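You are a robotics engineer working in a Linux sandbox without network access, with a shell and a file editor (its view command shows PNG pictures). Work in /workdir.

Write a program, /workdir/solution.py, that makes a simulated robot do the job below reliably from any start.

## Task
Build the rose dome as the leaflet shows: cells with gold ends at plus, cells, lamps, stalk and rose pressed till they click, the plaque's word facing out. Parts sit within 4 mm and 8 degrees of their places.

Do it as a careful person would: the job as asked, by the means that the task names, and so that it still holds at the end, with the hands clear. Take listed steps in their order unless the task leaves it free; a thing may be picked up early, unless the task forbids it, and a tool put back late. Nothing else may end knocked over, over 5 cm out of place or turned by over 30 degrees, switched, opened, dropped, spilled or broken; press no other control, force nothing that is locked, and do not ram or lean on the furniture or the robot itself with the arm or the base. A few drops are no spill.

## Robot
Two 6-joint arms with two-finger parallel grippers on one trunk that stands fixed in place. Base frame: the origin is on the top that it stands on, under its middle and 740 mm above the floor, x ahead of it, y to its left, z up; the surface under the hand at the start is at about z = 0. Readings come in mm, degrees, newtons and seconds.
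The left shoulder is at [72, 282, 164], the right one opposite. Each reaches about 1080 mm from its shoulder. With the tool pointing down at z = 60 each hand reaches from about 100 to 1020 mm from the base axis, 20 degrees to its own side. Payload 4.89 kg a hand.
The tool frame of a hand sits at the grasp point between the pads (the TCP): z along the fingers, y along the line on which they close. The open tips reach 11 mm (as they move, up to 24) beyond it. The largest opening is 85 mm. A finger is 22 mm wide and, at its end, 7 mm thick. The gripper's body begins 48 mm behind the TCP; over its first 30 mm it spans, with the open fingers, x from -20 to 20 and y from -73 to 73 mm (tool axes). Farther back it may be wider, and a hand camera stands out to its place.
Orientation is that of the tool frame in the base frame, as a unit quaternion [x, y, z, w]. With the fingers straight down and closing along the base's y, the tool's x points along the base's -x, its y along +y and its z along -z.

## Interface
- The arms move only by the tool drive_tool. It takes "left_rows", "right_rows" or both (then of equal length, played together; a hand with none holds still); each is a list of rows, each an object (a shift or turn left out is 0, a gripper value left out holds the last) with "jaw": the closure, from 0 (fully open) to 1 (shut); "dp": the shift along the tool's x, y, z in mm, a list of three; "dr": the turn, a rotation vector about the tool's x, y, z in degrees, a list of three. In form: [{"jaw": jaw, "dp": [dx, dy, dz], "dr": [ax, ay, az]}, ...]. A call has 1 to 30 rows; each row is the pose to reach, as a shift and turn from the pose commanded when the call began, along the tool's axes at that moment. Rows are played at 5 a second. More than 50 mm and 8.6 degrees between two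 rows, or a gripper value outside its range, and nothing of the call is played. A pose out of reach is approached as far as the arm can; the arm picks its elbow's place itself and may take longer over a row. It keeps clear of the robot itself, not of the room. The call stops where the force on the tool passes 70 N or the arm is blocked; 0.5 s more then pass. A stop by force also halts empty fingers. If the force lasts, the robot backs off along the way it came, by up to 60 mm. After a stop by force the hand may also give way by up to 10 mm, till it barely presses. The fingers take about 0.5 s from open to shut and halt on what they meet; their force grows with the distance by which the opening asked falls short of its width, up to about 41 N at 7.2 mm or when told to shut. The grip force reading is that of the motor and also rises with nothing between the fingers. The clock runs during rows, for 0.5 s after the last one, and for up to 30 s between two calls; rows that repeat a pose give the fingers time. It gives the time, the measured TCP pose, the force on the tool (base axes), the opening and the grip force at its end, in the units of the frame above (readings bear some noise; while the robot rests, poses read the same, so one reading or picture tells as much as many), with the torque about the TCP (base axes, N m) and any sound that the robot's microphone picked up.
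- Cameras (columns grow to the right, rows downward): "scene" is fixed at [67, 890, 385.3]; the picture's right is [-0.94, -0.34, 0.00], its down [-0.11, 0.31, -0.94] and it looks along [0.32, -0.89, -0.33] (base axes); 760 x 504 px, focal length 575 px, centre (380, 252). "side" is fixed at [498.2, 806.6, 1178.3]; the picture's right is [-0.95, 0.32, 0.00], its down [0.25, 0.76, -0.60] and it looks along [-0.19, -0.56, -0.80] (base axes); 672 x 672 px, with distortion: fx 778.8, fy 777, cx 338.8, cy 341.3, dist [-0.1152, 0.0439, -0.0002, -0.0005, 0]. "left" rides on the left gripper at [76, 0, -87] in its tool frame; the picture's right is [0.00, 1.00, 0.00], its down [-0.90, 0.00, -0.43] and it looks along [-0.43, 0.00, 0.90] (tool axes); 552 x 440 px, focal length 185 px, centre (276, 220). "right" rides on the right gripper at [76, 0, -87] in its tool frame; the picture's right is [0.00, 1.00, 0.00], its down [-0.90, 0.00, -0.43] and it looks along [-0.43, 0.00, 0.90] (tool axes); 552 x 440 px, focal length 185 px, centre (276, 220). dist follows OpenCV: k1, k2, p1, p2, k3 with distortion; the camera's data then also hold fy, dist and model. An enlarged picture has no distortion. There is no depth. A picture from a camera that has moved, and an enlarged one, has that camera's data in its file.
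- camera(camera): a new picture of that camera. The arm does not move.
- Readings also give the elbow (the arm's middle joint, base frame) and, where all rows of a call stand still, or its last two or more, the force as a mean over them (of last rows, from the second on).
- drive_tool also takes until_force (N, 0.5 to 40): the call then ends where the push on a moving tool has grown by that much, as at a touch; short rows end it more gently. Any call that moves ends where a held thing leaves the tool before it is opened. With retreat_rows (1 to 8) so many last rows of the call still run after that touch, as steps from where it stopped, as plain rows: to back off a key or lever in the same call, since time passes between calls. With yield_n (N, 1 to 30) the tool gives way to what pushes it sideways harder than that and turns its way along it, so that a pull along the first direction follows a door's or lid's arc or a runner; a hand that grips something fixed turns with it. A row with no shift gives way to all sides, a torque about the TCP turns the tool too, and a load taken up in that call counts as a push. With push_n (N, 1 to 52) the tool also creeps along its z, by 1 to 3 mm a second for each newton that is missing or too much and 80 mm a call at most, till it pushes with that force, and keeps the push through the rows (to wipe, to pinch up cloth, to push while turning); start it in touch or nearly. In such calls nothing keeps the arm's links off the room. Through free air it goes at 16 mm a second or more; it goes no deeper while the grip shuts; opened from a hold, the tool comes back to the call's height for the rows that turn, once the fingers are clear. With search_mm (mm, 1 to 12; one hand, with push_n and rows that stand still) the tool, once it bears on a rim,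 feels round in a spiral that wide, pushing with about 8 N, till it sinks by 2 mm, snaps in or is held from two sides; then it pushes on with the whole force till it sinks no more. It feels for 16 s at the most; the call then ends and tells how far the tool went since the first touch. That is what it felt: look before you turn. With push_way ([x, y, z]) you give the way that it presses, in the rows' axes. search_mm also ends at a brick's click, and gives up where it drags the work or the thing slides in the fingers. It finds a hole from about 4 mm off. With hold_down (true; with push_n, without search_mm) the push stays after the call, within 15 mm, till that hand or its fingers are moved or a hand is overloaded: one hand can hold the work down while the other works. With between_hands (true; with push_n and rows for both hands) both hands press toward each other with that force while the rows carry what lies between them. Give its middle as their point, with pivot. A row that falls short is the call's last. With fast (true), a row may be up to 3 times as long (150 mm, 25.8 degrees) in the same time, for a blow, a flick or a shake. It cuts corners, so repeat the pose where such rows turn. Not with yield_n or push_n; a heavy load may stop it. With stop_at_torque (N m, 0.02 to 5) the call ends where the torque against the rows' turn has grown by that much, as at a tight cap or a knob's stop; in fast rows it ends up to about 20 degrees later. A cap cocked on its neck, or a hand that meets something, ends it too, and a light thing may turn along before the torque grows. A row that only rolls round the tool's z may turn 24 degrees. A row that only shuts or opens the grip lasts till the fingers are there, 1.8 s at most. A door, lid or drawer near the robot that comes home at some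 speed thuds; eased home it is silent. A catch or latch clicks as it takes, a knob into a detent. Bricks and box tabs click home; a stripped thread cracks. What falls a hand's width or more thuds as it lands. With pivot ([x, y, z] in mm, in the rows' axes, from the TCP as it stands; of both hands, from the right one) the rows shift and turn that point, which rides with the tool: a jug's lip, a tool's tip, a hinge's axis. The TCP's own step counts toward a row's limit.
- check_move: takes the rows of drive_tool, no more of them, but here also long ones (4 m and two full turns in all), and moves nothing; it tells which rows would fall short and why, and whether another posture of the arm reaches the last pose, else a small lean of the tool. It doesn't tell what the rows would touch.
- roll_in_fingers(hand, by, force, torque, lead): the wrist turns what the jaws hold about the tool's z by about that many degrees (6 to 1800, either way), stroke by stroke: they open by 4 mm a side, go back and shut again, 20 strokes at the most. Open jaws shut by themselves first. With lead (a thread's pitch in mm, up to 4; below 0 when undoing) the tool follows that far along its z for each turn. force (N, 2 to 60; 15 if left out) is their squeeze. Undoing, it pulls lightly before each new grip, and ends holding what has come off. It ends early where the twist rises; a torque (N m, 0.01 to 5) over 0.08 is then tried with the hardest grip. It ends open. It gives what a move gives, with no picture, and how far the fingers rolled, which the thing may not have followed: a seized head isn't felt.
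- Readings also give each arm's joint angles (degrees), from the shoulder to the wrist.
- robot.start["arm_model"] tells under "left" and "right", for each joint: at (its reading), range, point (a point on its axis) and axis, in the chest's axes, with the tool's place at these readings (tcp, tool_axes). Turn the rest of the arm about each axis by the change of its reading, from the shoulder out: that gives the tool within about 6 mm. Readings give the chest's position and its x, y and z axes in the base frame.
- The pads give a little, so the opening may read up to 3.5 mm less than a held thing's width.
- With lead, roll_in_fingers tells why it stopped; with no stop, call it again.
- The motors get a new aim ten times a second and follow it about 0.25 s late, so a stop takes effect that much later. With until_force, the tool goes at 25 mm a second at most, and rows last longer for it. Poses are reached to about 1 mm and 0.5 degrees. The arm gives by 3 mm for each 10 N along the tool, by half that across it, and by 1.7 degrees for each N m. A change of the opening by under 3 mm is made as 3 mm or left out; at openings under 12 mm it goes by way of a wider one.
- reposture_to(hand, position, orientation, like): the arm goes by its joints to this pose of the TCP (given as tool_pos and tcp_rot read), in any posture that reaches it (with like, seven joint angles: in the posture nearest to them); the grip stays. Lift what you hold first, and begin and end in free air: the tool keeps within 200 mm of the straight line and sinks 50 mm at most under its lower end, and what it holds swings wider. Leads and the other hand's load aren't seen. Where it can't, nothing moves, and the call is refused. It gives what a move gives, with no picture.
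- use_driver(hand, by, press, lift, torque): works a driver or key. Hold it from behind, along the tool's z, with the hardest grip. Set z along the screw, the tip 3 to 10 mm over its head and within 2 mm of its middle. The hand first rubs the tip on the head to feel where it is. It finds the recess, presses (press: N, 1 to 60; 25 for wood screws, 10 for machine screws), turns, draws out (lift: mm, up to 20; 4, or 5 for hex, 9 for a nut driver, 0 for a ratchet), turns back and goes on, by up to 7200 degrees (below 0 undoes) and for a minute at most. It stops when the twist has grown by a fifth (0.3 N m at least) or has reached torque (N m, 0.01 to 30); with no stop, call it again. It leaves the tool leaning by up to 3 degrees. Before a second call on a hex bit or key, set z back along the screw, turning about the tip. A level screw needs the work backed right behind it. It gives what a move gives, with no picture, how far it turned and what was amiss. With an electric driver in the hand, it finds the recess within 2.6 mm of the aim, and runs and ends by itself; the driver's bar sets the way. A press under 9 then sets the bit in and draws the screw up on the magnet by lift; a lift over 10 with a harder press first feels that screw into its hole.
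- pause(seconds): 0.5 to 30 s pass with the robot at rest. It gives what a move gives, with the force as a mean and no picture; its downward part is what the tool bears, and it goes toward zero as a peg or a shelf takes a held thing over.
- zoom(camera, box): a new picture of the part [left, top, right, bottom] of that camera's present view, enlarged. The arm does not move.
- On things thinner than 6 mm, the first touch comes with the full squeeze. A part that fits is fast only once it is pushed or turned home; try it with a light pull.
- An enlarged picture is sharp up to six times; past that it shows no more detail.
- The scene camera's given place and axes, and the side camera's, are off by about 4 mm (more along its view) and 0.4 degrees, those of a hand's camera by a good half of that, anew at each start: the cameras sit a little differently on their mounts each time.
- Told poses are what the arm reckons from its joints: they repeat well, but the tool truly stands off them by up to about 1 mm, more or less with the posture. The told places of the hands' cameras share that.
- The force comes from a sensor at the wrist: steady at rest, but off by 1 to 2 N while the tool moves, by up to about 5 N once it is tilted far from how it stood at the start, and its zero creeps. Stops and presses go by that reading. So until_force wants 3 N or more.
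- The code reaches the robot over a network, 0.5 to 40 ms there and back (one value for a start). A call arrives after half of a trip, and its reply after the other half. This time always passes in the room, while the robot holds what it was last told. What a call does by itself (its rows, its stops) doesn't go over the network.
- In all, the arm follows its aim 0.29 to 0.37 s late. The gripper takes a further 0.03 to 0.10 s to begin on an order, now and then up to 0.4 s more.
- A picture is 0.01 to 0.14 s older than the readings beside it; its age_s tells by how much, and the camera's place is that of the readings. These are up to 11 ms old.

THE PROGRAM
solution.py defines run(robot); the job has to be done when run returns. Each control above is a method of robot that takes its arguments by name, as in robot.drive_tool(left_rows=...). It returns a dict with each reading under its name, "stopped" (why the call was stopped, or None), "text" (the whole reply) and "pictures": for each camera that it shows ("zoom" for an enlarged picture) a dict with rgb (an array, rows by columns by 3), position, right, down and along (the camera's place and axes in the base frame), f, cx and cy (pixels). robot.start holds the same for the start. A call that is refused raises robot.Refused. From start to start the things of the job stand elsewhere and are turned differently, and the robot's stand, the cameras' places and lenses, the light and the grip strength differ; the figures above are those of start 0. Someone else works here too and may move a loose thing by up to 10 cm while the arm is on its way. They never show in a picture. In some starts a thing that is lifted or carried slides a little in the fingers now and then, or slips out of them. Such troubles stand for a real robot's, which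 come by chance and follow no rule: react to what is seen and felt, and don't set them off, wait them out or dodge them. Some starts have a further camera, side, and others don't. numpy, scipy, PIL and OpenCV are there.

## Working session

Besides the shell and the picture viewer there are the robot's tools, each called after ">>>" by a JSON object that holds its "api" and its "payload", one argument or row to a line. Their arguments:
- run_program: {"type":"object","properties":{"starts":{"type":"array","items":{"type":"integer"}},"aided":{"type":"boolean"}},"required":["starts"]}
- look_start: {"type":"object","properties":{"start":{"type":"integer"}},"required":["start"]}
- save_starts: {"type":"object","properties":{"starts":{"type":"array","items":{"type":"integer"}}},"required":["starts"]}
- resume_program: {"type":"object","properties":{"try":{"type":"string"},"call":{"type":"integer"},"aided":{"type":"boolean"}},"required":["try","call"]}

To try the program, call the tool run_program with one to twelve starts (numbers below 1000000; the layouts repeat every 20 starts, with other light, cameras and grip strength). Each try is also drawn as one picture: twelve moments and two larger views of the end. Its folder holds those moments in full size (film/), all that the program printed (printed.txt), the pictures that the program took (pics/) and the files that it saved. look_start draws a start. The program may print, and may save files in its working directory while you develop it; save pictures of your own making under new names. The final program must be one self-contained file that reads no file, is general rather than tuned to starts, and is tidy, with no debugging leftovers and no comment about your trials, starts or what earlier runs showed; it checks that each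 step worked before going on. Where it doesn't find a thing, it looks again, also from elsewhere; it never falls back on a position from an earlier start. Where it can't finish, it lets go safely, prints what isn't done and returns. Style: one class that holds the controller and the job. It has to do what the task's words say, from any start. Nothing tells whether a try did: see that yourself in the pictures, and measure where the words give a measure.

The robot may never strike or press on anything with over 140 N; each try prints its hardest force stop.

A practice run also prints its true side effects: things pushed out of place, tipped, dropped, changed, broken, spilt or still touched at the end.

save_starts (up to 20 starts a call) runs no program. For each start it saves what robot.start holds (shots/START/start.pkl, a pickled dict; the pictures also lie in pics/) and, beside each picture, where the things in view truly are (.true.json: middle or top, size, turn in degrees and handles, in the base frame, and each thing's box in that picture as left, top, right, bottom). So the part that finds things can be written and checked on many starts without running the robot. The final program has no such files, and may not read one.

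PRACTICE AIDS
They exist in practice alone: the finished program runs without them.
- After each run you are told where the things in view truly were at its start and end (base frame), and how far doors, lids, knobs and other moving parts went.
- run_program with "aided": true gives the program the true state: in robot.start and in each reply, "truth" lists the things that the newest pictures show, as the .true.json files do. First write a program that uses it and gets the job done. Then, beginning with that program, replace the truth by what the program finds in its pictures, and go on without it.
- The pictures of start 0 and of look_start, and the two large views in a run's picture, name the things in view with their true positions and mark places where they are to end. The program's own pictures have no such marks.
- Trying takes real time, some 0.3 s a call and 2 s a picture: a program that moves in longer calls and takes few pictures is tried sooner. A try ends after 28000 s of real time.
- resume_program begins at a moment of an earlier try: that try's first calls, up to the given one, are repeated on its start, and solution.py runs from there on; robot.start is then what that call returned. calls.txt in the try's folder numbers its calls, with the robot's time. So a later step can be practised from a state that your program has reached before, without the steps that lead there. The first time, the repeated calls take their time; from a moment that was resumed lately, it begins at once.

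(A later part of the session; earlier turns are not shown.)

```bash
cd /workdir; cat src/e_job.py src/z_run.py
```

```text
    # ------------------------------------------------------------ planning

    def in_reach(self, hand, options):
        """The options, the cheapest first, whose poses the arm can go through."""
        refused = []
        for option in sorted(options, key=lambda option: option.price):
            wrist = place(drawn_back(option.tool, 200))
            if sum(length(wrist - other) < 20 for other in refused) < 2 and len(refused) < 16:
                self.park(OTHER[hand])
                if self.route(hand, option.poses[0], option.opening, option.poses[1:]):
                    yield option
                else:
                    refused.append(wrist)

    def effort(self, hand, tool):
        cramp = max(0, CRAMPED - 20 - length(self.outreach(hand, tool)))
        return angle_between(tool[:3, 2], -Z) / 40 + abs(self.roll_of(hand, tool)) / 200 + cramp / 40

    def grasps(self, hand, thing):
        """The ways to take the thing where it lies."""
        kind, options = thing.kind, []
        for (style, (price, grip, width)), spin in itertools.product(enumerate(kind.grips), kind.spins):
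            tool = thing.pose @ turn(Z, spin) @ grip
            poses = [drawn_back(tool, APPROACH), tool, raised(tool, LIFT)]
            if tool[2, 2] > -0.35 or not all(self.arm_clear(hand, pose, width + 12, ignore=thing) for pose in poses):
                continue
            price += self.effort(hand, tool) + 3 * sum(
                length(np.concatenate(twist(inverse(tool) @ other))) < 12 for other in self.failed_grasps)
            for play, narrow in ((12, 0), (7, 0.5), (4, 1.5)):
                gap = self.clearance(moved_spheres(tool, finger_spheres(width + play)), ignore=thing)
                if gap > -2.5:
                    options.append(SimpleNamespace(price=price + narrow + 2 * max(0, 0.5 - gap), tool=tool, poses=poses,
                                                   opening=width + play, style=style, width=width,
                                                   grip=inverse(turn(Z, spin) @ grip)))
                if gap > 0.5:
                    break
        return options

    def placings(self, hand, kind, grip, pose):
        """The ways to bring a part that is held in this grip to the pose."""
        options = []
        for spin in kind.spins:
            tool = pose @ turn(Z, spin) @ inverse(grip)
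            poses = [raised(tool, kind.hover), tool, drawn_back(tool, APPROACH)]
            if tool[2, 2] < -0.35 and all(self.arm_clear(hand, step, kind.release, margin=1.0) for step in poses):
                gap = self.clearance(moved_spheres(raised(tool, kind.early), finger_spheres(kind.release - 3)))
                if gap > -2.5:
                    options.append(SimpleNamespace(price=self.effort(hand, tool) + max(0, 0.5 - gap), tool=tool, poses=poses,
                                                   opening=kind.release, spin=spin))
        return options

    def placing(self, hand, kind, grip, pose):
        return next(self.in_reach(hand, self.placings(hand, kind, grip, pose)), None)

    def direct_grasp(self, hand, thing, seat, dearest=np.inf):
        """A grasp with which the part can be taken straight to its seat, or None."""
        kind, goal, options = thing.kind, self.base.pose @ seat, []
        prices = {}
        for grasp in self.grasps(hand, thing):
            if grasp.style not in prices:
                prices[grasp.style] = min((way.price for way in self.placings(hand, kind, grasp.grip, goal)), default=np.inf)
            if grasp.price < dearest and prices[grasp.style] < np.inf:
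                grasp.price += prices[grasp.style]
                options.append(grasp)
        return next((grasp for grasp in self.in_reach(hand, options) if self.placing(hand, kind, grasp.grip, goal)), None)

    def laying_grasp(self, hand, thing):
        """A grasp with which the part can be laid down in its handy attitude, or None."""
        kind, options = thing.kind, self.grasps(hand, thing)
        for grasp in options:
            tilt = min(angle_between((kind.laid @ turn(Z, spin) @ inverse(grasp.grip))[:3, 2], -Z) for spin in kind.spins)
            grasp.price += (tilt / 55) ** 4
        return next(self.in_reach(hand, options), None)

    def free_spots(self, hand, radius):
        """Level places with that much room on the hand's side, the handiest first."""
        disc = cuboid(np.arange(-radius, radius, 4), np.arange(-radius, radius, 4), (2,))
        disc = disc[length(disc) < radius]
        grid = cuboid(range(220, 500, 40), SIDE[hand] * np.arange(60, 500, 40), (0, BOARD))
        for spot in sorted(grid, key=lambda spot: length(spot - (380, 250 * SIDE[hand], 0))):
            if np.all(abs(self.gaps(spot + disc) - 2) < 0.5):
                yield spot

    def resting(self, hand, seat):
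        """A way to lay the held part down from where it can be taken to its seat; failing that, any way."""
        kind, grip = self.held[hand].kind, self.held[hand].grip
        spots = list(itertools.islice(self.free_spots(hand, kind.size / 2 + 22), 0, 12, 3))
        for handy, spot, yaw in itertools.product((True, False), spots, range(0, 360, 30)):
            pose = turn(Z, yaw) @ kind.laid
            pose = shift(spot - (*place(pose, kind.spot)[:2], place(pose, kind.skin)[:, 2].min())) @ pose
            if self.placings(hand, kind, grip, pose) and (
                    not handy or self.direct_grasp(hand, SimpleNamespace(kind=kind, pose=pose), seat, dearest=2.6)):
                way = self.placing(hand, kind, grip, pose)
                if way:
                    return way
        return None

    # ------------------------------------------------------------ handling a part

    def pick(self, hand, thing, grasp):
        """Takes the thing and lifts it, checking that it is still there and then that it is held."""
        kind = thing.kind
        if not self.travel(hand, grasp.poses[0], grasp.opening):
            raise RuntimeError("there is no way to the " + kind.name)
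        view = self.look(hand, spot_of(thing), 1.3 * kind.size + 25)
        pose, support, _ = fit(kind, thing.pose, [view], (1.2, 1.2, 0.9, 0.5, 0.5, 2), (4, 2, 1.2))
        if support < 0.35 or length(place(pose, kind.spot) - spot_of(thing)) > 3.5:
            raise RuntimeError("the %s is no longer where it was" % kind.name)
        tool = pose @ inverse(grasp.grip)
        self.failed_grasps.append(grasp.tool)
        if not self.move(hand, drawn_back(tool, 18), step=5, until_force=5):
            self.anchor(hand)
            self.move(hand, tool, step=2, until_force=4)
        short = length(place(tool) - place(self.aim[hand]))
        if short > 2.5:
            raise RuntimeError("the fingers met something on their way to the " + kind.name)
        self.set_opening(hand, kind.squeeze)
        grip = inverse(self.measured(hand)) @ pose
        if not max(0.6, grasp.width - 3.5) < self.width(hand) < grasp.width + 4:
            raise RuntimeError("the fingers did not close on the " + kind.name)
        self.failed_grasps.pop()
        self.loose = [other for other in self.loose if other is not thing]
        self.held[hand] = SimpleNamespace(kind=kind, grip=centred(grip, grasp.grip), width=self.width(hand))
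        self.move(hand, raised(self.aim[hand], LIFT), step=6)

    def holding(self, hand):
        return self.held[hand] is not None and self.width(hand) > max(0.6, self.held[hand].width - 7)

    def check_grip(self, hand):
        """Measures how the part sits in the fingers."""
        held = self.held[hand]
        if not self.holding(hand):
            raise RuntimeError("the %s slipped out of the fingers" % held.kind.name)
        view = self.look(hand, place(self.measured(hand) @ held.grip, held.kind.skin.mean(0)), 1.3 * held.kind.size + 25)
        view.camera = self.mount[hand]
        held.grip = fit(held.kind, held.grip, [view], IN_FINGERS, (6, 4, 2, 1.2))[0]

    def refit_base(self, hand):
        """Measures the base from where the hand stands; tells whether it is still in its place."""
        view = self.look(hand, place(self.base.pose, BASE.spot), 190, self.assembly(hand))
        pose, support, _ = fit(BASE, raised(self.base.pose, -self.base.pose[2, 3]), [view], (3, 3, 0.7, 0.01, 0.01, 2))
        if support > SURE:
            self.base.pose = pose
        return support > SURE

    def hover(self, hand, seat):
        """Brings the held part over the seat, following the base if that has been moved; returns the way in."""
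        held = self.held[hand]
        for spot in SURVEY_SPOTS:
            way = self.placing(hand, held.kind, held.grip, self.base.pose @ seat)
            if way is None:
                raise RuntimeError("the %s can't be brought to its place as it is held" % held.kind.name)
            if not self.travel(hand, raised(way.poses[0], OVERHEAD)) or self.refit_base(hand):
                if self.travel(hand, way.poses[0]) and self.refit_base(hand):
                    return way
            self.survey(hand, spot)
        raise RuntimeError("the base is not to be seen")

    def insert(self, hand, seat):
        """Brings the held part to the seat and feels it in."""
        held, way = self.held[hand], self.hover(hand, seat)
        kind, self.clicked = held.kind, False
        for _ in range(3):
            self.check_grip(hand)
            goal = self.base.pose @ seat @ turn(Z, way.spin) @ inverse(held.grip)
            self.move(hand, raised(goal, max(kind.entry + 9, self.aim[hand][2, 3] - goal[2, 3])), step=5)
            blocked = self.move(hand, raised(goal, kind.entry + 6), step=5, until_force=4)
            if not blocked and self.tap_in(hand, goal) and self.press_in(hand, seat):
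                return
            self.move(hand, raised(self.aim[hand], 15 + self.push(hand) / STIFFNESS), step=3)
            if not self.refit_base(hand):
                way = self.hover(hand, seat)
        raise RuntimeError("the %s does not go into its place" % kind.name)

    def tap_in(self, hand, goal):
        """Taps the held part down on and round the goal; tells whether it got past the rim."""
        kind, missed = self.held[hand].kind, []
        spots = sorted(cuboid(*[np.arange(-4, 4.1, 0.25)] * 2, (0,)), key=length)
        for _ in range(TAPS):
            target = shift(next(spot for spot in spots if all(length(spot - other) > TAP_PITCH for other in missed))) @ goal
            self.anchor(hand)
            clear = raised(self.aim[hand], max(0, goal[2, 3] + kind.entry + 5 - self.aim[hand][2, 3]))
            self.drive(hand, between(self.aim[hand], clear, 5) + [raised(target, kind.entry + 5), raised(target, kind.entry + 3)])
            touched = self.move(hand, raised(target, -4), step=1.2, until_force=4)
            offset = place(self.measured(hand)) - place(goal)
            if self.clicked or offset[2] < kind.inside:
                return touched or self.clicked
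            missed.append(offset * (1, 1, 0))
        return False

    def press_in(self, hand, seat):
        """Presses the held part as hard as the grip allows; tells whether it has clicked or still sits in its place."""
        held = self.held[hand]
        if held.kind.press:
            self.press(hand, held.kind.press, (self.measured(hand) @ held.grip)[2, 3] - seat[2, 3] + 3)
            if not self.clicked:
                self.check_grip(hand)
        pose, goal = self.measured(hand) @ held.grip, self.base.pose @ seat
        return self.clicked or (-3 < pose[2, 3] - goal[2, 3] < held.kind.inside and angle_between(pose[:3, 2], goal[:3, 2]) < 12)

    def press(self, hand, force, depth, circle=0):
        """Presses down step by step till a click comes, up to that force and depth; circling frees a part that jams."""
        floor = self.measured(hand)[2, 3] - depth
        while not self.clicked and self.push(hand) < force and self.measured(hand)[2, 3] > floor:
            goal = raised(self.aim[hand], -2)
            ways = range(0, 360, 45) if circle and self.push(hand) > JAMMED else ()
            self.drive(hand, [raised(goal, 1), *[shift(circle * heading(way)) @ goal for way in ways], goal, goal])

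    def press_from_above(self, hand, step):
        """Presses a part that lies in its place home with the finger tips; tells whether it went home."""
        kind, (height, opening) = step.kind, step.kind.button
        top = place(self.base.pose @ step.seat) + (height + TIP) * Z
        usual = bearing(-self.aim[hand][:3, 0])
        tools = (tool_down(top, usual + yaw) for yaw in sorted(range(-150, 181, 30), key=abs))
        tool = next((tool for tool in tools if self.travel(hand, raised(tool, kind.entry + 12))), None)
        if tool is None:
            raise RuntimeError("there is no way to press on the " + kind.name)
        self.set_opening(hand, opening)
        self.move(hand, raised(tool, -3), step=1.5, until_force=4)
        self.press(hand, HARDEST_PRESS, self.measured(hand)[2, 3] - top[2] + 3, circle=2)
        proud = self.measured(hand)[2, 3] - top[2]
        self.let_go(hand, opening)
        return self.clicked or abs(proud) < 1

    def let_go(self, hand, opening):
        """Eases off, opens the fingers and takes them away; they open wider if they drag something along."""
        self.move(hand, raised(self.aim[hand], max(0, self.push(hand) - 2) / STIFFNESS), step=3)
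        self.held[hand], start = None, self.aim[hand]
        for wider in (0, 6, 12):
            self.set_opening(hand, opening + wider)
            if not self.withdraw(hand):
                return
            self.move(hand, start, step=3)
        raise RuntimeError("the %s hand does not come free" % hand)

    def withdraw(self, hand):
        """Draws the fingers back or, where the arm can't, lifts them; tells whether they caught on something."""
        try:
            return self.move(hand, drawn_back(self.aim[hand], APPROACH), step=5, until_force=4)
        except RuntimeError:
            return self.move(hand, raised(self.aim[hand], LIFT), step=5, until_force=4)

    def set_down(self, hand, seat):
        """Lays the held part on a free place."""
        kind = self.held[hand].kind
        way = self.resting(hand, seat)
        if way and self.travel(hand, way.poses[0]):
            self.move(hand, raised(way.tool, 8), step=5, until_force=4)
        self.move(hand, raised(self.aim[hand], -self.aim[hand][2, 3]), step=2, until_force=3)
        self.loose.append(SimpleNamespace(kind=kind, pose=self.measured(hand) @ self.held[hand].grip, score=1.0))
        self.let_go(hand, self.width(hand) + 10)

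    def in_place(self, step):
        """Looks, if need be also from elsewhere, whether the part is where it was put."""
        kind, hand = step.kind, step.hand
        proud = 4 if kind.button and not self.clicked else 0
        size = 1.3 * kind.size + 25
        for spot in (None, *SURVEY_SPOTS[:2]):
            if spot:
                self.survey(hand, spot)
                self.look_around(hand, place(self.base.pose @ step.seat, kind.spot), size, (60,))
            self.refit_base(hand)
            goal = raised(self.base.pose @ step.seat, proud)
            view = self.look(hand, place(goal, kind.skin.mean(0)), size)
            pose, support, _ = fit(kind, goal, [view], (2, 2, 0.5 + proud / 4, 4, 4, 1.5), (5, 3, 2, 1.2))
            straight = kind.button or angle_between(pose[:3, 2], goal[:3, 2]) < 5.5
            if support >= kind.shown and straight and length(place(pose, kind.spot) - place(goal, kind.spot)) < 4:
                return True
        return False

    # ------------------------------------------------------------ the job

    def find(self, step):
        """Looks for a loose part for this step, also from elsewhere, and picks the handiest."""
        kind = self.sought = step.kind
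        tried = lambda thing: sum(length(spot_of(thing) - point) < 20 for point in self.tried)
        known = lambda least: sorted((thing for thing in self.loose if thing.kind is kind and thing.score > least),
                                     key=lambda thing: length(spot_of(thing) - place(self.base.pose)) + 300 * tried(thing))
        for spot in SURVEY_SPOTS:
            hands = hands_for(known(SURE)[0]) if known(SURE) else HANDS
            self.survey(hands[0], spot)
            if not known(SURE) or hands_for(known(SURE)[0]) != hands:
                self.survey(hands[1], spot)
            if step.begun or not known(SURE):
                self.search_base(step)
            for thing in known(SURE) or known(0):
                self.tried.append(spot_of(thing))
                return thing
        raise RuntimeError("no %s is to be seen" % kind.name)

    def lies_in_seat(self, thing, seat):
        kind, offset = thing.kind, place(thing.pose) - place(self.base.pose @ seat)
        turned = min(length(twist(inverse(self.base.pose @ seat @ turn(Z, spin)) @ thing.pose)[1]) for spin in kind.spins)
        return length(offset[:2]) < 3 and -3 < offset[2] < kind.inside and turned < (18 if kind.button else 5)

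    def fetch(self, step):
        """Puts the step's part in its place or, where no grasp allows that, lays it down more handily."""
        kind, thing = step.kind, self.find(step)
        hands = hands_for(thing)
        if not self.examine(hands[0], thing):
            raise RuntimeError("the %s is not where it seemed to be" % kind.name)
        if kind is PLAQUE:
            self.face_word_out(hands[0], thing)
        if self.lies_in_seat(thing, step.seat):
            self.loose = [other for other in self.loose if other is not thing]
            step.hand, self.clicked = hands[0], False
            return
        for dearest, hand in itertools.product((3.5, 6), hands):
            grasp = self.direct_grasp(hand, thing, step.seat, dearest)
            if grasp:
                self.pick(hand, thing, grasp)
                step.begun = True
                self.insert(hand, step.seat)
                step.hand = hand
                if kind.early and not self.clicked:
                    self.move(hand, raised(self.aim[hand], kind.early / 2), step=3)
                self.let_go(hand, kind.release)
                return
        for hand in hands:
            grasp = self.laying_grasp(hand, thing)
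            if grasp:
                self.pick(hand, thing, grasp)
                self.set_down(hand, step.seat)
                return
        raise RuntimeError("the %s can't be taken as it lies" % kind.name)

    def secure(self, step):
        """Checks that the part is in its place and clicks it home if it has not clicked yet."""
        if not self.in_place(step):
            step.hand = None
            raise RuntimeError("the %s has not stayed in its place" % step.kind.name)
        if step.kind.button and not self.clicked and not self.press_from_above(step.hand, step):
            step.hand = None
            raise RuntimeError("the %s does not click home" % step.kind.name)
        step.done = True

    def recover(self, step):
        """Empties the hands and lifts them clear."""
        for hand in HANDS:
            with contextlib.suppress(*self.troubles):
                if self.holding(hand) and not step.hand:
                    self.move(hand, raised(self.aim[hand], LIFT), step=8)
                    self.set_down(hand, step.seat)
                self.held[hand] = None
                if self.aim[hand][2, 3] < 200:
                    self.set_opening(hand, min(WIDEST, self.width(hand) + 8))
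                    self.move(hand, raised(self.aim[hand], LIFT), step=8)

    def carry_out(self, step):
        for _ in range(ATTEMPTS):
            try:
                if not step.hand:
                    self.fetch(step)
                if step.hand:
                    return self.secure(step)
            except self.troubles as trouble:
                print("Trying again:", trouble)
                self.recover(step)
        raise RuntimeError("the %s could not be fitted" % step.kind.name)

    def build(self):
        try:
            self.take_stock()
            self.calibrate("right")
            self.read_poles(self.calibrate("left")[0])
            for step in self.steps:
                self.carry_out(step)
        except self.troubles as trouble:
            print("Giving up:", trouble)
        for hand in HANDS:
            with contextlib.suppress(*self.troubles):
                self.park(hand)
        missing = [step.kind.name for step in self.steps if not step.done]
        print("Not fitted: " + ", ".join(missing) if missing else "The rose dome is built.")

def run(robot):
    RoseDomeBuilder(robot).build()
```

```bash
cd /workdir; cat src/b_vision.py src/b_parts.py
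```

```text
# ---------------------------------------------------------------- pictures

def ramp(value, low, high):
    return np.clip((value - low) / (high - low), 0, 1)


# Each colour field rises by about 1 on entering that colour. u = log(R/G), v = log(G/B), b = log(brightness).
FIELDS = {
    "blue": lambda u, v, b: ramp(-u - v, -0.2, 0.55),
    "green": lambda u, v, b: ramp(0.3 * v - u, -0.08, 0.25),
    "brass": lambda u, v, b: ramp(v - np.maximum(0, u - 0.42), 0.25, 0.6) * ramp(u, -0.14, -0.06),
    "red": lambda u, v, b: np.maximum(ramp(u - v, 0.35, 1.0), ramp(b - 0.4 * u, 3.3, 2.7)),
    "walnut": lambda u, v, b: 2.0 * np.clip(u - v, -0.1, 0.3) - 0.7 * b,
    "redwood": lambda u, v, b: ramp(u - v, 0.06, 0.2),
    "white": lambda u, v, b: b - 2.0 * np.clip(u + v, 0.0, 0.5),
    "dark": lambda u, v, b: -1.3 * b,
    "light": lambda u, v, b: 1.3 * b,
}
TABLE_TINT = np.array([1.185, 1.0, 0.78])


def camera_pose(picture):
    return frame(picture["position"], picture["along"], picture["right"])


def white_balance(rgb):
    """Gains that give the wood, which fills most of an overview, its usual tint."""
    pixels = rgb[::5, ::5].reshape(-1, 3) + 1.0
    pixels = pixels[(pixels.max(1) < 245) & (pixels.sum(1) > np.percentile(pixels.sum(1), 25))]
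    return TABLE_TINT / np.median(pixels / pixels[:, 1:2], axis=0)


def stitched(tiles):
    """One picture from equally enlarged parts of one camera's view."""
    cx, cy = (max(tile[key] for tile in tiles) for key in ("cx", "cy"))
    height, width = tiles[0]["rgb"].shape[:2]
    size = (width + int(max(cx - tile["cx"] for tile in tiles)), height + int(max(cy - tile["cy"] for tile in tiles)))
    rgb = np.zeros((size[1], size[0], 3), np.uint8)
    for tile in tiles:
        offset = np.float32([[1, 0, cx - tile["cx"]], [0, 1, cy - tile["cy"]]])
        rgb = cv2.warpAffine(tile["rgb"], offset, size, rgb, cv2.INTER_LINEAR, cv2.BORDER_TRANSPARENT)
    return dict(tiles[0], rgb=rgb, cx=cx, cy=cy)


def make_view(picture, gains, camera, masks=()):
    """A picture as colour coordinates, with its camera's pose. masks: (points, is a gap) of what hides parts of it."""
    red, green, blue = np.log(cv2.GaussianBlur(picture["rgb"].astype(np.float32), (0, 0), 1.0) * np.float32(gains) + 10).T
    view = SimpleNamespace(colour=((red - green).T, (green - blue).T, ((red + green + blue) / 3).T), fields={},
                           camera=camera, f=picture["f"], centre=np.array([picture["cx"], picture["cy"]]) - 0.5,
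                           free=np.ones(red.T.shape, np.uint8))
    for points, gap in masks:
        cv2.fillConvexPoly(view.free, cv2.convexHull(project(view, points).astype(np.int32)), int(gap))
    return view


def field(view, colour):
    if colour not in view.fields:
        view.fields[colour] = np.ascontiguousarray(FIELDS[colour](*view.colour), np.float32)
    return view.fields[colour]


def project(view, points):
    seen = place(inverse(view.camera), points)
    return view.centre + view.f * seen[..., :2] / np.maximum(seen[..., 2:], 1.0)


def sight(view, pixels):
    flat = (np.asarray(pixels, float) - view.centre) / view.f
    return np.concatenate([flat, np.ones_like(flat[..., :1])], -1) @ view.camera[:3, :3].T


def on_level(view, pixels, height):
    way = sight(view, pixels)
    return place(view.camera) + way * (height - view.camera[2, 3]) / np.minimum(way[..., 2:], -1e-3)


def sample(image, pixels):
    pixels = np.asarray(pixels, np.float32)
    grid = pixels.reshape(-1, pixels.shape[-2], 2)
    return cv2.remap(image, grid, None, cv2.INTER_LINEAR, borderMode=cv2.BORDER_REPLICATE).reshape(pixels.shape[:-1])


def in_sight(view, pixels):
    inside = ((pixels > 2) & (pixels < np.array(view.free.shape[::-1]) - 3)).all(-1)
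    return inside & (sample(view.free, pixels) > 0)


# ---------------------------------------------------------------- fitting models to pictures

def contour(kind, pose, view):
    """Points of the model's visible outlines: (shape, point, pixel, outward normal) for each shape."""
    eye = place(inverse(pose), place(view.camera))
    hulls = []
    for shape in kind.shapes:
        pixels = project(view, place(pose, shape.points))
        order = cv2.convexHull(pixels.astype(np.float32), returnPoints=False)[:, 0]
        corners = pixels[order]
        sides = np.roll(corners, -1, 0) - corners
        hulls.append((shape.points[order], corners, sides, unit(sides[:, ::-1] * (1, -1))))
    for shape, (points, corners, sides, normals) in zip(kind.shapes, hulls):
        if shape.colour is None or (shape.flat and eye[2] < points[0, 2]):
            continue
        run = np.concatenate([[0], np.cumsum(length(sides))])
        at = (np.arange(shape.count) + 0.5) * run[-1] / shape.count
        side = np.minimum(np.searchsorted(run, at, "right") - 1, len(sides) - 1)
        share = ((at - run[side]) / np.maximum(length(sides[side]), 1e-6))[:, None]
        local = points[side] * (1 - share) + np.roll(points, -1, 0)[side] * share
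        pixels = project(view, place(pose, local))
        shown = in_sight(view, pixels)
        for other, (_, rim, _, outward) in zip(kind.shapes, hulls):
            if other is not shape and not other.flat:
                inside = (pixels @ outward.T - (rim * outward).sum(1)).max(1) < 1.5
                nearer = (eye[2] - local[:, 2]) * (other.points[:, 2].mean() - local[:, 2]) > 0
                shown &= ~(inside & (nearer | (other.colour == shape.colour and not shape.flat)))
        if shown.any():
            yield shape, place(pose, local[shown]), pixels[shown], normals[side][shown]


def falls(shape, view, lines):
    """How sharply the shape's colour ends along lines of pixels. Green before green shows by its shading alone."""
    fall = lambda profile: (profile[:, :-4] + profile[:, 1:-3] - profile[:, 3:-1] - profile[:, 4:]) / 2
    profile = shape.sign * sample(field(view, shape.colour), lines)
    if shape.colour != "green":
        return fall(profile)
    shading = 0.4 * np.tanh(2.5 * abs(fall(sample(field(view, "light"), lines))))
    return np.maximum(fall(profile), shading * np.minimum(profile[:, :-4], profile[:, 4:]))


def edges(kind, pose, view, span):
    """Looks for the model's edges within the span. Rows: point, normal of the edge's plane, gap, weight, found."""
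    rows = [np.zeros((0, 9))]
    for shape, points, pixels, normals in contour(kind, pose, view):
        size = place(inverse(view.camera), points)[:, 2] / view.f
        half = int(np.clip(span / size.mean(), 4, 18)) + 3
        step = max(1.0, span / size.mean() / 18)
        offsets = np.arange(-half, half + 1) * step
        fall = falls(shape, view, pixels[:, None] + offsets[:, None] * normals[:, None])
        best = 1 + np.argmax(fall[:, 1:-1] * np.exp(-0.5 * (offsets[3:-3] / offsets[-3]) ** 2), axis=1)
        before, peak, after = (fall[np.arange(len(best)), best + k] for k in (-1, 0, 1))
        fine = np.clip((after - before) / np.maximum(2 * (2 * peak - before - after), 1e-6), -1, 1)
        found = pixels + (offsets[2:-2][best] + fine * step)[:, None] * normals
        plane = unit(np.cross(sight(view, found + normals[:, ::-1] * (-1, 1)), sight(view, found)))
        gap = -((points - place(view.camera)) * plane).sum(1)
        strength = ramp(peak, 0.06, 0.3) * (peak >= np.maximum(before, after))
        noise = np.hypot(shape.slack, size)
        rows.append(np.column_stack([points, plane, gap, 1 / noise, strength]))
    return np.vstack(rows)


def fit(kind, seed, views, spread, spans=(8, 5, 3, 2, 1.2), mount=None):
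    """Fits the model's pose to the views. spread: how far each of the six coordinates may stray from the seed.

    With mount (the like for the camera), the cameras' common error is fitted too and the views are corrected.
    Returns the pose, the share of the outline that the pictures bear out, and the cameras' correction.
    """
    pose, correction, rows = seed, np.eye(4), np.zeros((0, 9))
    stiffness = 1 / np.square(np.concatenate([spread, mount or ()]))
    moved = np.zeros(len(stiffness))
    for span in spans:
        middle = place(pose, kind.spot)
        matches = [edges(kind, pose, view, span) for view in views]
        rows = np.vstack(matches)
        if len(rows) < 12:
            return pose, 0.0, correction
        point, plane, gap, weight, strength = rows[:, :3], rows[:, 3:6], rows[:, 6], rows[:, 7], rows[:, 8]
        slopes = np.hstack([plane, np.radians(np.cross(point - middle, plane))])
        if mount:
            slopes = np.hstack([slopes, np.vstack([
                -np.hstack([m[:, 3:6] @ v.camera[:3, :3],
                            np.radians(np.cross(m[:, :3] - place(v.camera), m[:, 3:6])) @ v.camera[:3, :3]])
                for m, v in zip(matches, views)])])
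        change = np.zeros(len(moved))
        for scale in span * np.array([0.8, 0.5, 0.3, 0.2, 0.15]):
            miss = (gap - slopes @ change) / np.hypot(scale, 1 / weight)
            trust = 0.2 * strength * weight ** 2 / (1 + miss ** 2) ** 2
            change = np.linalg.solve(slopes.T * trust @ slopes + np.diag(stiffness), slopes.T * trust @ gap - stiffness * moved)
        moved += change
        pose = shift(middle + change[:3]) @ turn(change[3:6]) @ shift(-middle) @ pose
        if mount:
            nudge = shift(change[6:9]) @ turn(change[9:])
            correction = correction @ nudge
            for view in views:
                view.camera = view.camera @ nudge
        rows[:, 6] -= slopes @ change
    return pose, float(np.mean(rows[:, 8] * np.exp(-0.125 * (rows[:, 6] * rows[:, 7]) ** 2))), correction


def blobs(kind, view):
    """Outlines of the patches that stand out in the part's colour."""
    size = view.camera[2, 3] / view.f
    box = lambda mm: np.ones((int(mm / size) | 1,) * 2, np.uint8)
    relief = cv2.morphologyEx(field(view, kind.colour), cv2.MORPH_TOPHAT, box(kind.breadth))
    for contrast in kind.contrasts:
        mask = cv2.morphologyEx((relief > contrast).astype(np.uint8) & view.free, cv2.MORPH_CLOSE, box(3))
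        yield from (outline for outline in cv2.findContours(mask, cv2.RETR_EXTERNAL, cv2.CHAIN_APPROX_NONE)[0] if len(outline) > 12)


def overlap(kind, pose, view, outline):
    """How well the pieces that give the part its colour cover the outlined patch."""
    model, seen = np.zeros((2,) + view.free.shape, np.uint8)
    for index in kind.marked:
        hull = cv2.convexHull(np.round(project(view, place(pose, kind.shapes[index].points))).astype(np.int32))
        cv2.fillConvexPoly(model, hull, 1)
    cv2.drawContours(seen, [outline], 0, 1, -1)
    return np.count_nonzero(model & seen) / max(np.count_nonzero((model | seen) & view.free), 1)


def seeds(kind, view, outline, level):
    """The poses at rest in which the part could make the outlined patch."""
    moments = cv2.moments(outline)
    if moments["m00"] < 8:
        return
    pixel = np.array([moments["m10"], moments["m01"]]) / moments["m00"]
    for attitude, height, yaws in kind.rests:
        spot = on_level(view, pixel, height + level)
        way = sight(view, pixel)
        area = moments["m00"] * (length(spot - place(view.camera)) / view.f) ** 2 / length(way) ** 3
        if kind.area[0] < area < kind.area[1]:
            flat = on_level(view, outline[:, 0], spot[2])[:, :2]
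            long = bearing(np.linalg.eigh(np.cov(flat.T))[1][:, 1])
            for yaw in yaws:
                yield shift(spot) @ turn(Z, long + yaw) @ attitude @ shift(-np.array(kind.spot))


def detect(kind, views, allowed, level):
    """The things of this kind that the views show lying at about that level, the surest first."""
    found = []
    for outline in blobs(kind, views[0]):
        spread = kind.spread if len(views) > 1 else np.minimum(kind.spread, (20, 20, 3, 6, 6, 40))
        rate = lambda result: (result[1] * overlap(kind, result[0], views[0], outline) ** 0.5, result[0])
        rough = [rate(fit(kind, seed, views, spread, (12, 8, 4)))
                 for seed in seeds(kind, views[0], outline, level) if allowed(place(seed, kind.spot))]
        rough.sort(key=lambda entry: -entry[0])
        fine = [rate(fit(kind, pose, views, spread, (4, 3, 2, 1.2))) for _, pose in rough[:3]]
        found += [max(fine, key=lambda entry: entry[0])] if fine else []
    things = []
    for score, pose in sorted(found, key=lambda entry: -entry[0]):
        if all(length(place(pose, kind.spot) - place(other.pose, kind.spot)) > 10 for other in things):
            things.append(SimpleNamespace(kind=kind, pose=pose, score=score))
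    return things


def locate(panel, views, xs, ys):
    """Searches the table for a large rectangular panel that faces the robot."""
    around = np.linspace(-1, 1, 12)
    ring = np.vstack([cuboid(around, (-1, 1), (0,)), cuboid((-1, 1), around, (0,))])
    grid = cuboid(xs, ys, (0,))[:, None]
    best = (-np.inf, None)
    for yaw in range(-30, 31, 3):
        rims = [grid + place(turn(Z, yaw) @ panel.face, ring * (np.append(panel.half, 0) + rim)) for rim in (-5, 5)]
        score = np.zeros(len(grid))
        for view in views:
            inner, outer = (project(view, rim) for rim in rims)
            step = sample(field(view, panel.colour), inner) - sample(field(view, panel.colour), outer)
            score += (np.clip(step, -0.4, 0.4) * (in_sight(view, inner) & in_sight(view, outer))).sum(1)
        if score.max() > best[0]:
            best = (score.max(), shift(grid[score.argmax(), 0]) @ turn(Z, yaw))
    return best[1]


def brightness(view, pose, points):
    return sample(field(view, "light"), project(view, place(pose, points))[None])[0]


# ---------------------------------------------------------------- the kit

def solid(colour, points, count=40, slack=0.25):
    """A convex piece of a part. slack: how far its true outline may stray from the model's."""
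    return SimpleNamespace(colour=colour, points=points, count=count, slack=slack, sign=1, flat=0)


def patch(colour, points, count=20, sign=1, slack=0.25):
    """A level patch that is seen from above; with sign=-1 it is a gap in that colour."""
    return SimpleNamespace(colour=colour, points=points, count=count, slack=slack, sign=sign, flat=1)


def leaf(way):
    along = np.array([6.5, 11, 17, 24, 32, 40, 49.3])
    half = np.array([2.2, 7.6, 11.5, 13.5, 12.6, 8.8, 0])
    rise = np.array([2.9, 4.8, 7.3, 9.5, 9.8, 10, 8.4])
    return np.vstack([np.column_stack([way * along, side * half, rise]) for side in (1, -1)])


def post(radius, low, high, at=(0, 0), bore=None):
    return (*at, 0, 0, radius, low, high, radius - bore if bore else np.inf)


def slab(half, low, high, at=(0, 0)):
    return (*at, *half, 0, low, high, np.inf)


def pinch(low, lean=0, across=0.0):
    """Tool pose in a part's frame, with the finger tips' lowest corner at the height low.

    The tool leans in the plane of its pads; the part's axis passes the tips by across off their middle.
    """
    tool = tool_down((0, 0, 0), 0, lean) @ shift(-across, 0, -TIP)
    return raised(tool, low - place(tool, [(-PAD, 0, TIP), (PAD, 0, TIP)])[:, 2].min())


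def pinch_standing(low, leans, price=0.0):
    return [(price, pinch(low, lean, 7 * np.tan(np.radians(lean)))) for lean in leans]


def pinch_lying(low, radius, prices):
    """Slanted grips of a lying rod that stay off what it lies on and let the rod be set upright."""
    return [(price, pinch(low, lean, (radius - 1.2) / np.cos(np.radians(lean)) - PAD)) for lean, price in prices.items()]


def pinch_across(height, depth, price=0.0):
    """Grips square to the axis, with the finger tips that far past it."""
    return [(price, drawn_back(tool_down((0, 0, height), 0, 90), TIP - depth) @ turn(Z, roll)) for roll in (0, 180)]


def pinch_ball(height, depth):
    """Grips of a ball on the axis from all sides, with the finger tips that far past its middle."""
    return [(0.3 * (lean != 0), drawn_back(tool_down((0, 0, height), 0, lean), TIP - depth)) for lean in range(-165, 181, 15)]


def pinch_ends(size, depth, aside):
    """Grips of a rod by its two ends, with the pads' middle that far beside its axis."""
    tool = shift(0, aside, size / 2) @ drawn_back(tool_down((0, 0, 0), 0, 90), TIP - depth)
    return [(2.5, tool @ turn(Z, roll), size) for roll in (90, -90)]


def kind_of(name, shapes, hull, **traits):
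    """A kind of thing, in a frame whose z is its axis and points up once it is fitted.

    colour, contrasts, breadth, area, marked, spot: the patch that it makes in a picture, the shapes that make it and
    their middle. rests: how it may lie (attitude, height of the spot, yaws to the patch's long axis).
    hull: posts and slabs that hold it. spins: the turns about its axis that leave it as it is.
    grips: (price, tool pose). width: between the pads. squeeze, release: the openings that hold it and free it.
    entry: how far over its seat it meets the rim of what takes it. hover: from how high it must come straight down.
    inside: below which height over its seat it has passed that rim. early: how high over its seat it is let go.
    press: how hard it may be pressed while it is held. shown: how much of its outline shows once it is fitted.
    button: for a part that clicks, the height of the face to press on and the fingers' opening for that.
    """
    usual = dict(contrasts=(0.5,), marked=(0,), spread=(20, 20, 8, 20, 20, 40), spins=range(0, 360, 15), spot=(0, 0, 0),
                 grips=(), laid=UPRIGHT, squeeze=0, early=0, press=0, button=None, hover=30, shown=0.35)
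    kind = SimpleNamespace(name=name, shapes=shapes, hull=np.array(hull, float), **{**usual, **traits})
    kind.grips = [(*grip, kind.width)[:3] for grip in kind.grips]
    kind.round = len(kind.spins) > 2
    kind.skin = np.vstack([shape.points[::3] if len(shape.points) > 20 else shape.points for shape in shapes])
    kind.size = np.ptp(kind.skin, axis=0).max()
    return kind


def board_of(name, blocks, others):
    shapes = [patch("light", cuboid((x - 15, x + 15), (y - 15, y + 15), (20,)), 24) for x, y in blocks]
    hull = [slab((150, 120), 0, BOARD), *[slab((15, 15), 0, 20, at) for at in blocks], *others]
    return kind_of(name, [solid("dark", cuboid((-150, 150), (-120, 120), (0, BOARD)), 120, 0.5), *shapes], hull,
                   colour="dark", face=shift(0, 0, BOARD), half=(150, 120))


BOARD = 8
SOCKETS = (-36, 0, 36)
BAYS = (28, -28)
UPRIGHT, LYING = np.eye(4), turn(Y, 90)
EITHER_WAY, ANY_WAY = (0, 180), range(0, 360, 45)
ON_TABLE = (20, 20, 0.01, 0.01, 0.01, 20)

LEAFLET = SimpleNamespace(colour="white", face=turn(Y, -54) @ shift(163, 0, 0), half=(163, 210), height=265, depth=200)
BOARDS = {
    "left": board_of("parts board", [(-45, 45), (-45, -45)],
                     [slab((13, 3), 0, 16, (-110, y)) for y in (-61, -29, 29, 61)]),
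    "right": board_of("trimmings board", [(-25, 75)],
                      [post(2.5, 0, 21, (-25, -35)), post(2.5, 0, 21, (-105, 70)), slab((7, 18), 0, 18, (-105, -40))])}

BASE = kind_of("base", [
    solid("walnut", lathe((66.7, 0), (69.6, 3), (69.6, 27), (66.7, 30)), 90),
    solid("walnut", cuboid((-31.7, 31.7), (-96.6, -60), (0, 16)), 50),
    patch("dark", cuboid((-25.8, 25.8), (-87.35, -84.6), (16,)), 24),
    *[patch("dark", lathe((2.75 if x == 0 else 2.2, 30), at=(x, 0)), 20) for x in SOCKETS],
    *[patch("light", cuboid((26 * x, 29 * x), (21.5 * y, 34.5 * y), (20.1,)), 10) for x in (1, -1) for y in (1, -1)]],
    [post(70, 0, 6), post(70, 0, 24, bore=49), post(70, 0, 30, bore=61), slab((32, 14), 0, 16, (0, -83)),
     *[post(8, 0, 30, (x, 0)) for x in SOCKETS]],
    colour="redwood", breadth=190, area=(9000, 24000), marked=(0, 1), spot=(0, -8, 18), spins=(0,),
    rests=[(UPRIGHT, 14, range(0, 360, 15))], spread=ON_TABLE)
CELL = kind_of("cell", [
    solid("blue", lathe((6.95, -25), (6.95, 10.75)), 60),
    solid("brass", lathe((6.95, 10.75), (6.95, 23.6)), 30)],
    [post(7, -25, 25)],
    colour="blue", breadth=40, area=(120, 750), spot=(0, 0, -7), rests=[(LYING, 7, EITHER_WAY)],
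    spins=np.arange(0, 360, 7.5), grips=pinch_across(0, 4.5) + pinch_across(0, 3, 2),
    laid=LYING, width=14, release=17.5, early=6, entry=13.5, inside=8.5, button=(7, 0))
DECK = kind_of("deck", [
    solid("green", lathe((52.55, 0.8), (52.55, 3.9)), 90),
    *[patch("green", lathe((8.7, 3.9), at=(x, 0)), 24, sign=-1) for x in (-35.9, 35.9)],
    solid("green", lathe((15, 3.9), (15, 18))),
    patch("green", lathe((8.45, 18.2)), 20, sign=-1)],
    [post(53, 0, 4), post(15, 4, 18)],
    colour="green", breadth=150, area=(4500, 11000), spot=(0, 0, 4), spins=EITHER_WAY,
    rests=[(UPRIGHT, 6, range(0, 180, 15))],
    grips=[(abs(yaw) / 90, turn(Z, yaw) @ pinch(7)) for yaw in range(-90, 90, 15)], width=30, release=40, entry=6, inside=3)
LAMP = kind_of("lamp", [
    solid("white", lathe((7, 9.9), (7, 24)), 44),
    solid("white", lathe((0.9, 0.2), (1.7, 1.7), (1.7, 9.9)), 16, 0.4),
    solid("brass", lathe((5, 24), (4.7, 27), (1.8, 29)), 24)],
    [post(2, 0, 10), post(7, 10, 24), post(5, 24, 29)],
    colour="white", contrasts=(0.4, 0.9), breadth=26, area=(70, 400), spot=(0, 0, 16.5), rests=[(LYING, 7, ANY_WAY)],
    spread=(20, 20, 8, 5, 5, 40),
    grips=pinch_lying(10.2, 7, {30: 0, 38: 0.4, 24: 0.5, 46: 1.2}) + pinch_standing(12, (0,))
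    + pinch_across(17, 4) + pinch_across(11, 4, 1) + pinch_across(23, 4, 1) + pinch_ends(29, 4, 6) + pinch_ends(29, 4, -6),
    laid=LYING, width=14, release=22, entry=10, inside=8.2, press=18, button=(29, 0))
STALK = kind_of("stalk", [
    solid("green", lathe((6.4, 10.8), (6.4, 35)), 44),
    solid("green", lathe((2.4, 35), (2.4, 72.7), (1, 75.7)), 50)],
    [post(6.5, 10, 35), post(2.5, 0, 76)],
    colour="green", breadth=40, area=(80, 800), marked=(0, 1), spot=(0, 0, 34),
    rests=[(UPRIGHT, 40, (0,)), (LYING, 6, EITHER_WAY)],
    grips=[(*grip, 5) for grip in pinch_standing(37, (0, 15, -15))]
    + pinch_lying(23, 6.4, {30: 1, 38: 1.4}) + pinch_across(24, 4),
    laid=LYING, width=13, release=22, entry=10, inside=8.2, press=18, button=(35, 8.5), hover=35, shown=0)
COLLAR = kind_of("collar", [
    solid("green", lathe((6.6, 0), (6.6, 16.2)), 40),
    *[solid("green", leaf(way), 36, 0.5) for way in (1, -1)],
    patch("dark", lathe((2.7, 16.2)), 20)],
    [post(6.5, 0, 16), *[post(r, 4, 11, (x, 0)) for x, r in ((-38, 11), (-22, 13.5), (22, 13.5), (38, 11))]],
    colour="green", breadth=60, area=(450, 2300), marked=(0, 1, 2), spot=(0, 0, 8), spins=EITHER_WAY,
    rests=[(UPRIGHT, 8, (0,)), (turn(X, 55), 8, EITHER_WAY), (turn(Y, 15), 8, EITHER_WAY)],
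    grips=[(0, pinch(5.5)), (1, pinch(8)),
           *[(2, turn(Z, yaw) @ pinch(9.5, lean, 8 * np.sign(lean)))
             for yaw in (90, 60, 120) for lean in (0, 20, -20, 35, -35, 50, -50)]],
    width=13, release=24, entry=42, inside=3, hover=55, shown=0.15)
ROSE = kind_of("rose", [
    solid("red", lathe((10, 12), (15.7, 19), (20.7, 28), (23.4, 38), (23.7, 45), (20.9, 51)), 60, 1.2),
    solid("green", lathe((8.3, 0), (8.3, 11)), 50)],
    [post(8.5, 0, 12), post(25, 12, 53)],
    colour="red", breadth=90, area=(1000, 2600), spot=(0, 0, 35), spread=(20, 20, 8, 2, 2, 40),
    rests=[(UPRIGHT, 35, (0,)), (turn(Y, 68), 24, ANY_WAY), (turn(Y, 180), 18, (0,))], grips=pinch_ball(39, 13),
    laid=turn(Y, 68), width=50, squeeze=44, release=62, entry=11, inside=7.5, press=14, button=(52, 0))
PLAQUE = kind_of("plaque", [
    solid("brass", cuboid((-24.85, 24.85), (-1.05, 1.05), (0.3, 27.9)), 90),
    solid(None, cuboid((-19, 19), (-7, 7), (0, 10)))],
    [slab((25, 1), 0, 28)],
    colour="brass", contrasts=(0.4,), breadth=60, area=(50, 1600), spot=(0, 0, 19), spins=(0,),
    rests=[(UPRIGHT, 23, (0,)), (turn(X, 90), 1, (0,))],
    grips=[(0, turn(Z, yaw) @ pinch(19.5, lean)) for yaw in EITHER_WAY for lean in (20, -20, 28, -28, 36, -36, 44, -44)],
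    width=2, release=14, entry=10, inside=3.5)
DOME = kind_of("dome", [
    solid("brass", lathe((10.7, 142.7), (10.7, 156.9), (5, 160)), 40, 0.4),
    solid("brass", lathe((59.3, 1.7), (59.3, 9.3)), 100)],
    [post(60, 0, 125), post(45, 125, 143), post(11, 143, 160)],
    colour="brass", contrasts=(0.4,), breadth=60, area=(150, 800), spot=(0, 0, 151), rests=[(UPRIGHT, 153, (0,))],
    grips=pinch_standing(143, (0,)), width=21.5, release=40, entry=6, inside=3, hover=130)
PARTS = (DOME, DECK, ROSE, COLLAR, CELL, STALK, LAMP, PLAQUE)

STEPS = (*[(CELL, frame((0, bay, 13.5), X, -Z)) for bay in BAYS], (DECK, shift(0, 0, 24)),
         (LAMP, shift(SOCKETS[0], 0, 20)), (LAMP, shift(SOCKETS[2], 0, 20)), (STALK, shift(0, 0, 20)),
         (COLLAR, shift(0, 0, 54.5)), (ROSE, shift(0, 0, 85.5)), (PLAQUE, shift(0, -86, 6)), (DOME, shift(0, 0, 24)))

PARKING_SPOT = (250, 200, 650)
SURVEY_SPOTS = ((340, 270, 450), (400, 120, 420), (400, 400, 420))
CAMERA_PLAY = (1.6, 1.6, 3.2, 0.25, 0.25, 0.25)
IN_FINGERS = (2, 0.8, 2, 1, 5, 1)
APPROACH, LIFT, OVERHEAD, CRAMPED = 45, 40, 70, 290
STIFFNESS, JAMMED, HARDEST_PRESS = 2.7, 12, 52
SURE, WORD_CONTRAST = 0.45, 0.15
ATTEMPTS, TAPS, TAP_PITCH = 10, 12, 0.9


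def spot_of(thing):
    return place(thing.pose, thing.kind.spot)


def hands_for(thing):
    """Both hands, the nearer first."""
    return HANDS if spot_of(thing)[1] > 0 else HANDS[::-1]


def distance_to(thing, points):
    """How far the points are from the thing's hull; below zero inside it."""
    local, hull = place(inverse(thing.pose), points)[:, None], thing.kind.hull
    aside = abs(local[..., :2] - hull[:, :2]) - hull[:, 2:4]
    out = length(np.maximum(aside, 0)) + np.minimum(aside.max(-1), 0) - hull[:, 4]
    out = np.maximum(out, -out - hull[:, 7])
    over = np.maximum(hull[:, 5] - local[..., 2], local[..., 2] - hull[:, 6])
    return np.where((out > 0) & (over > 0), np.hypot(out, over), np.maximum(out, over)).min(1)


def centred(grip, planned):
    """The grip as the closing pads leave it: as planned across them, as it was along them."""
    move = place(grip) - place(planned)
    return shift(move * (1, 0, 1)) @ planned
```

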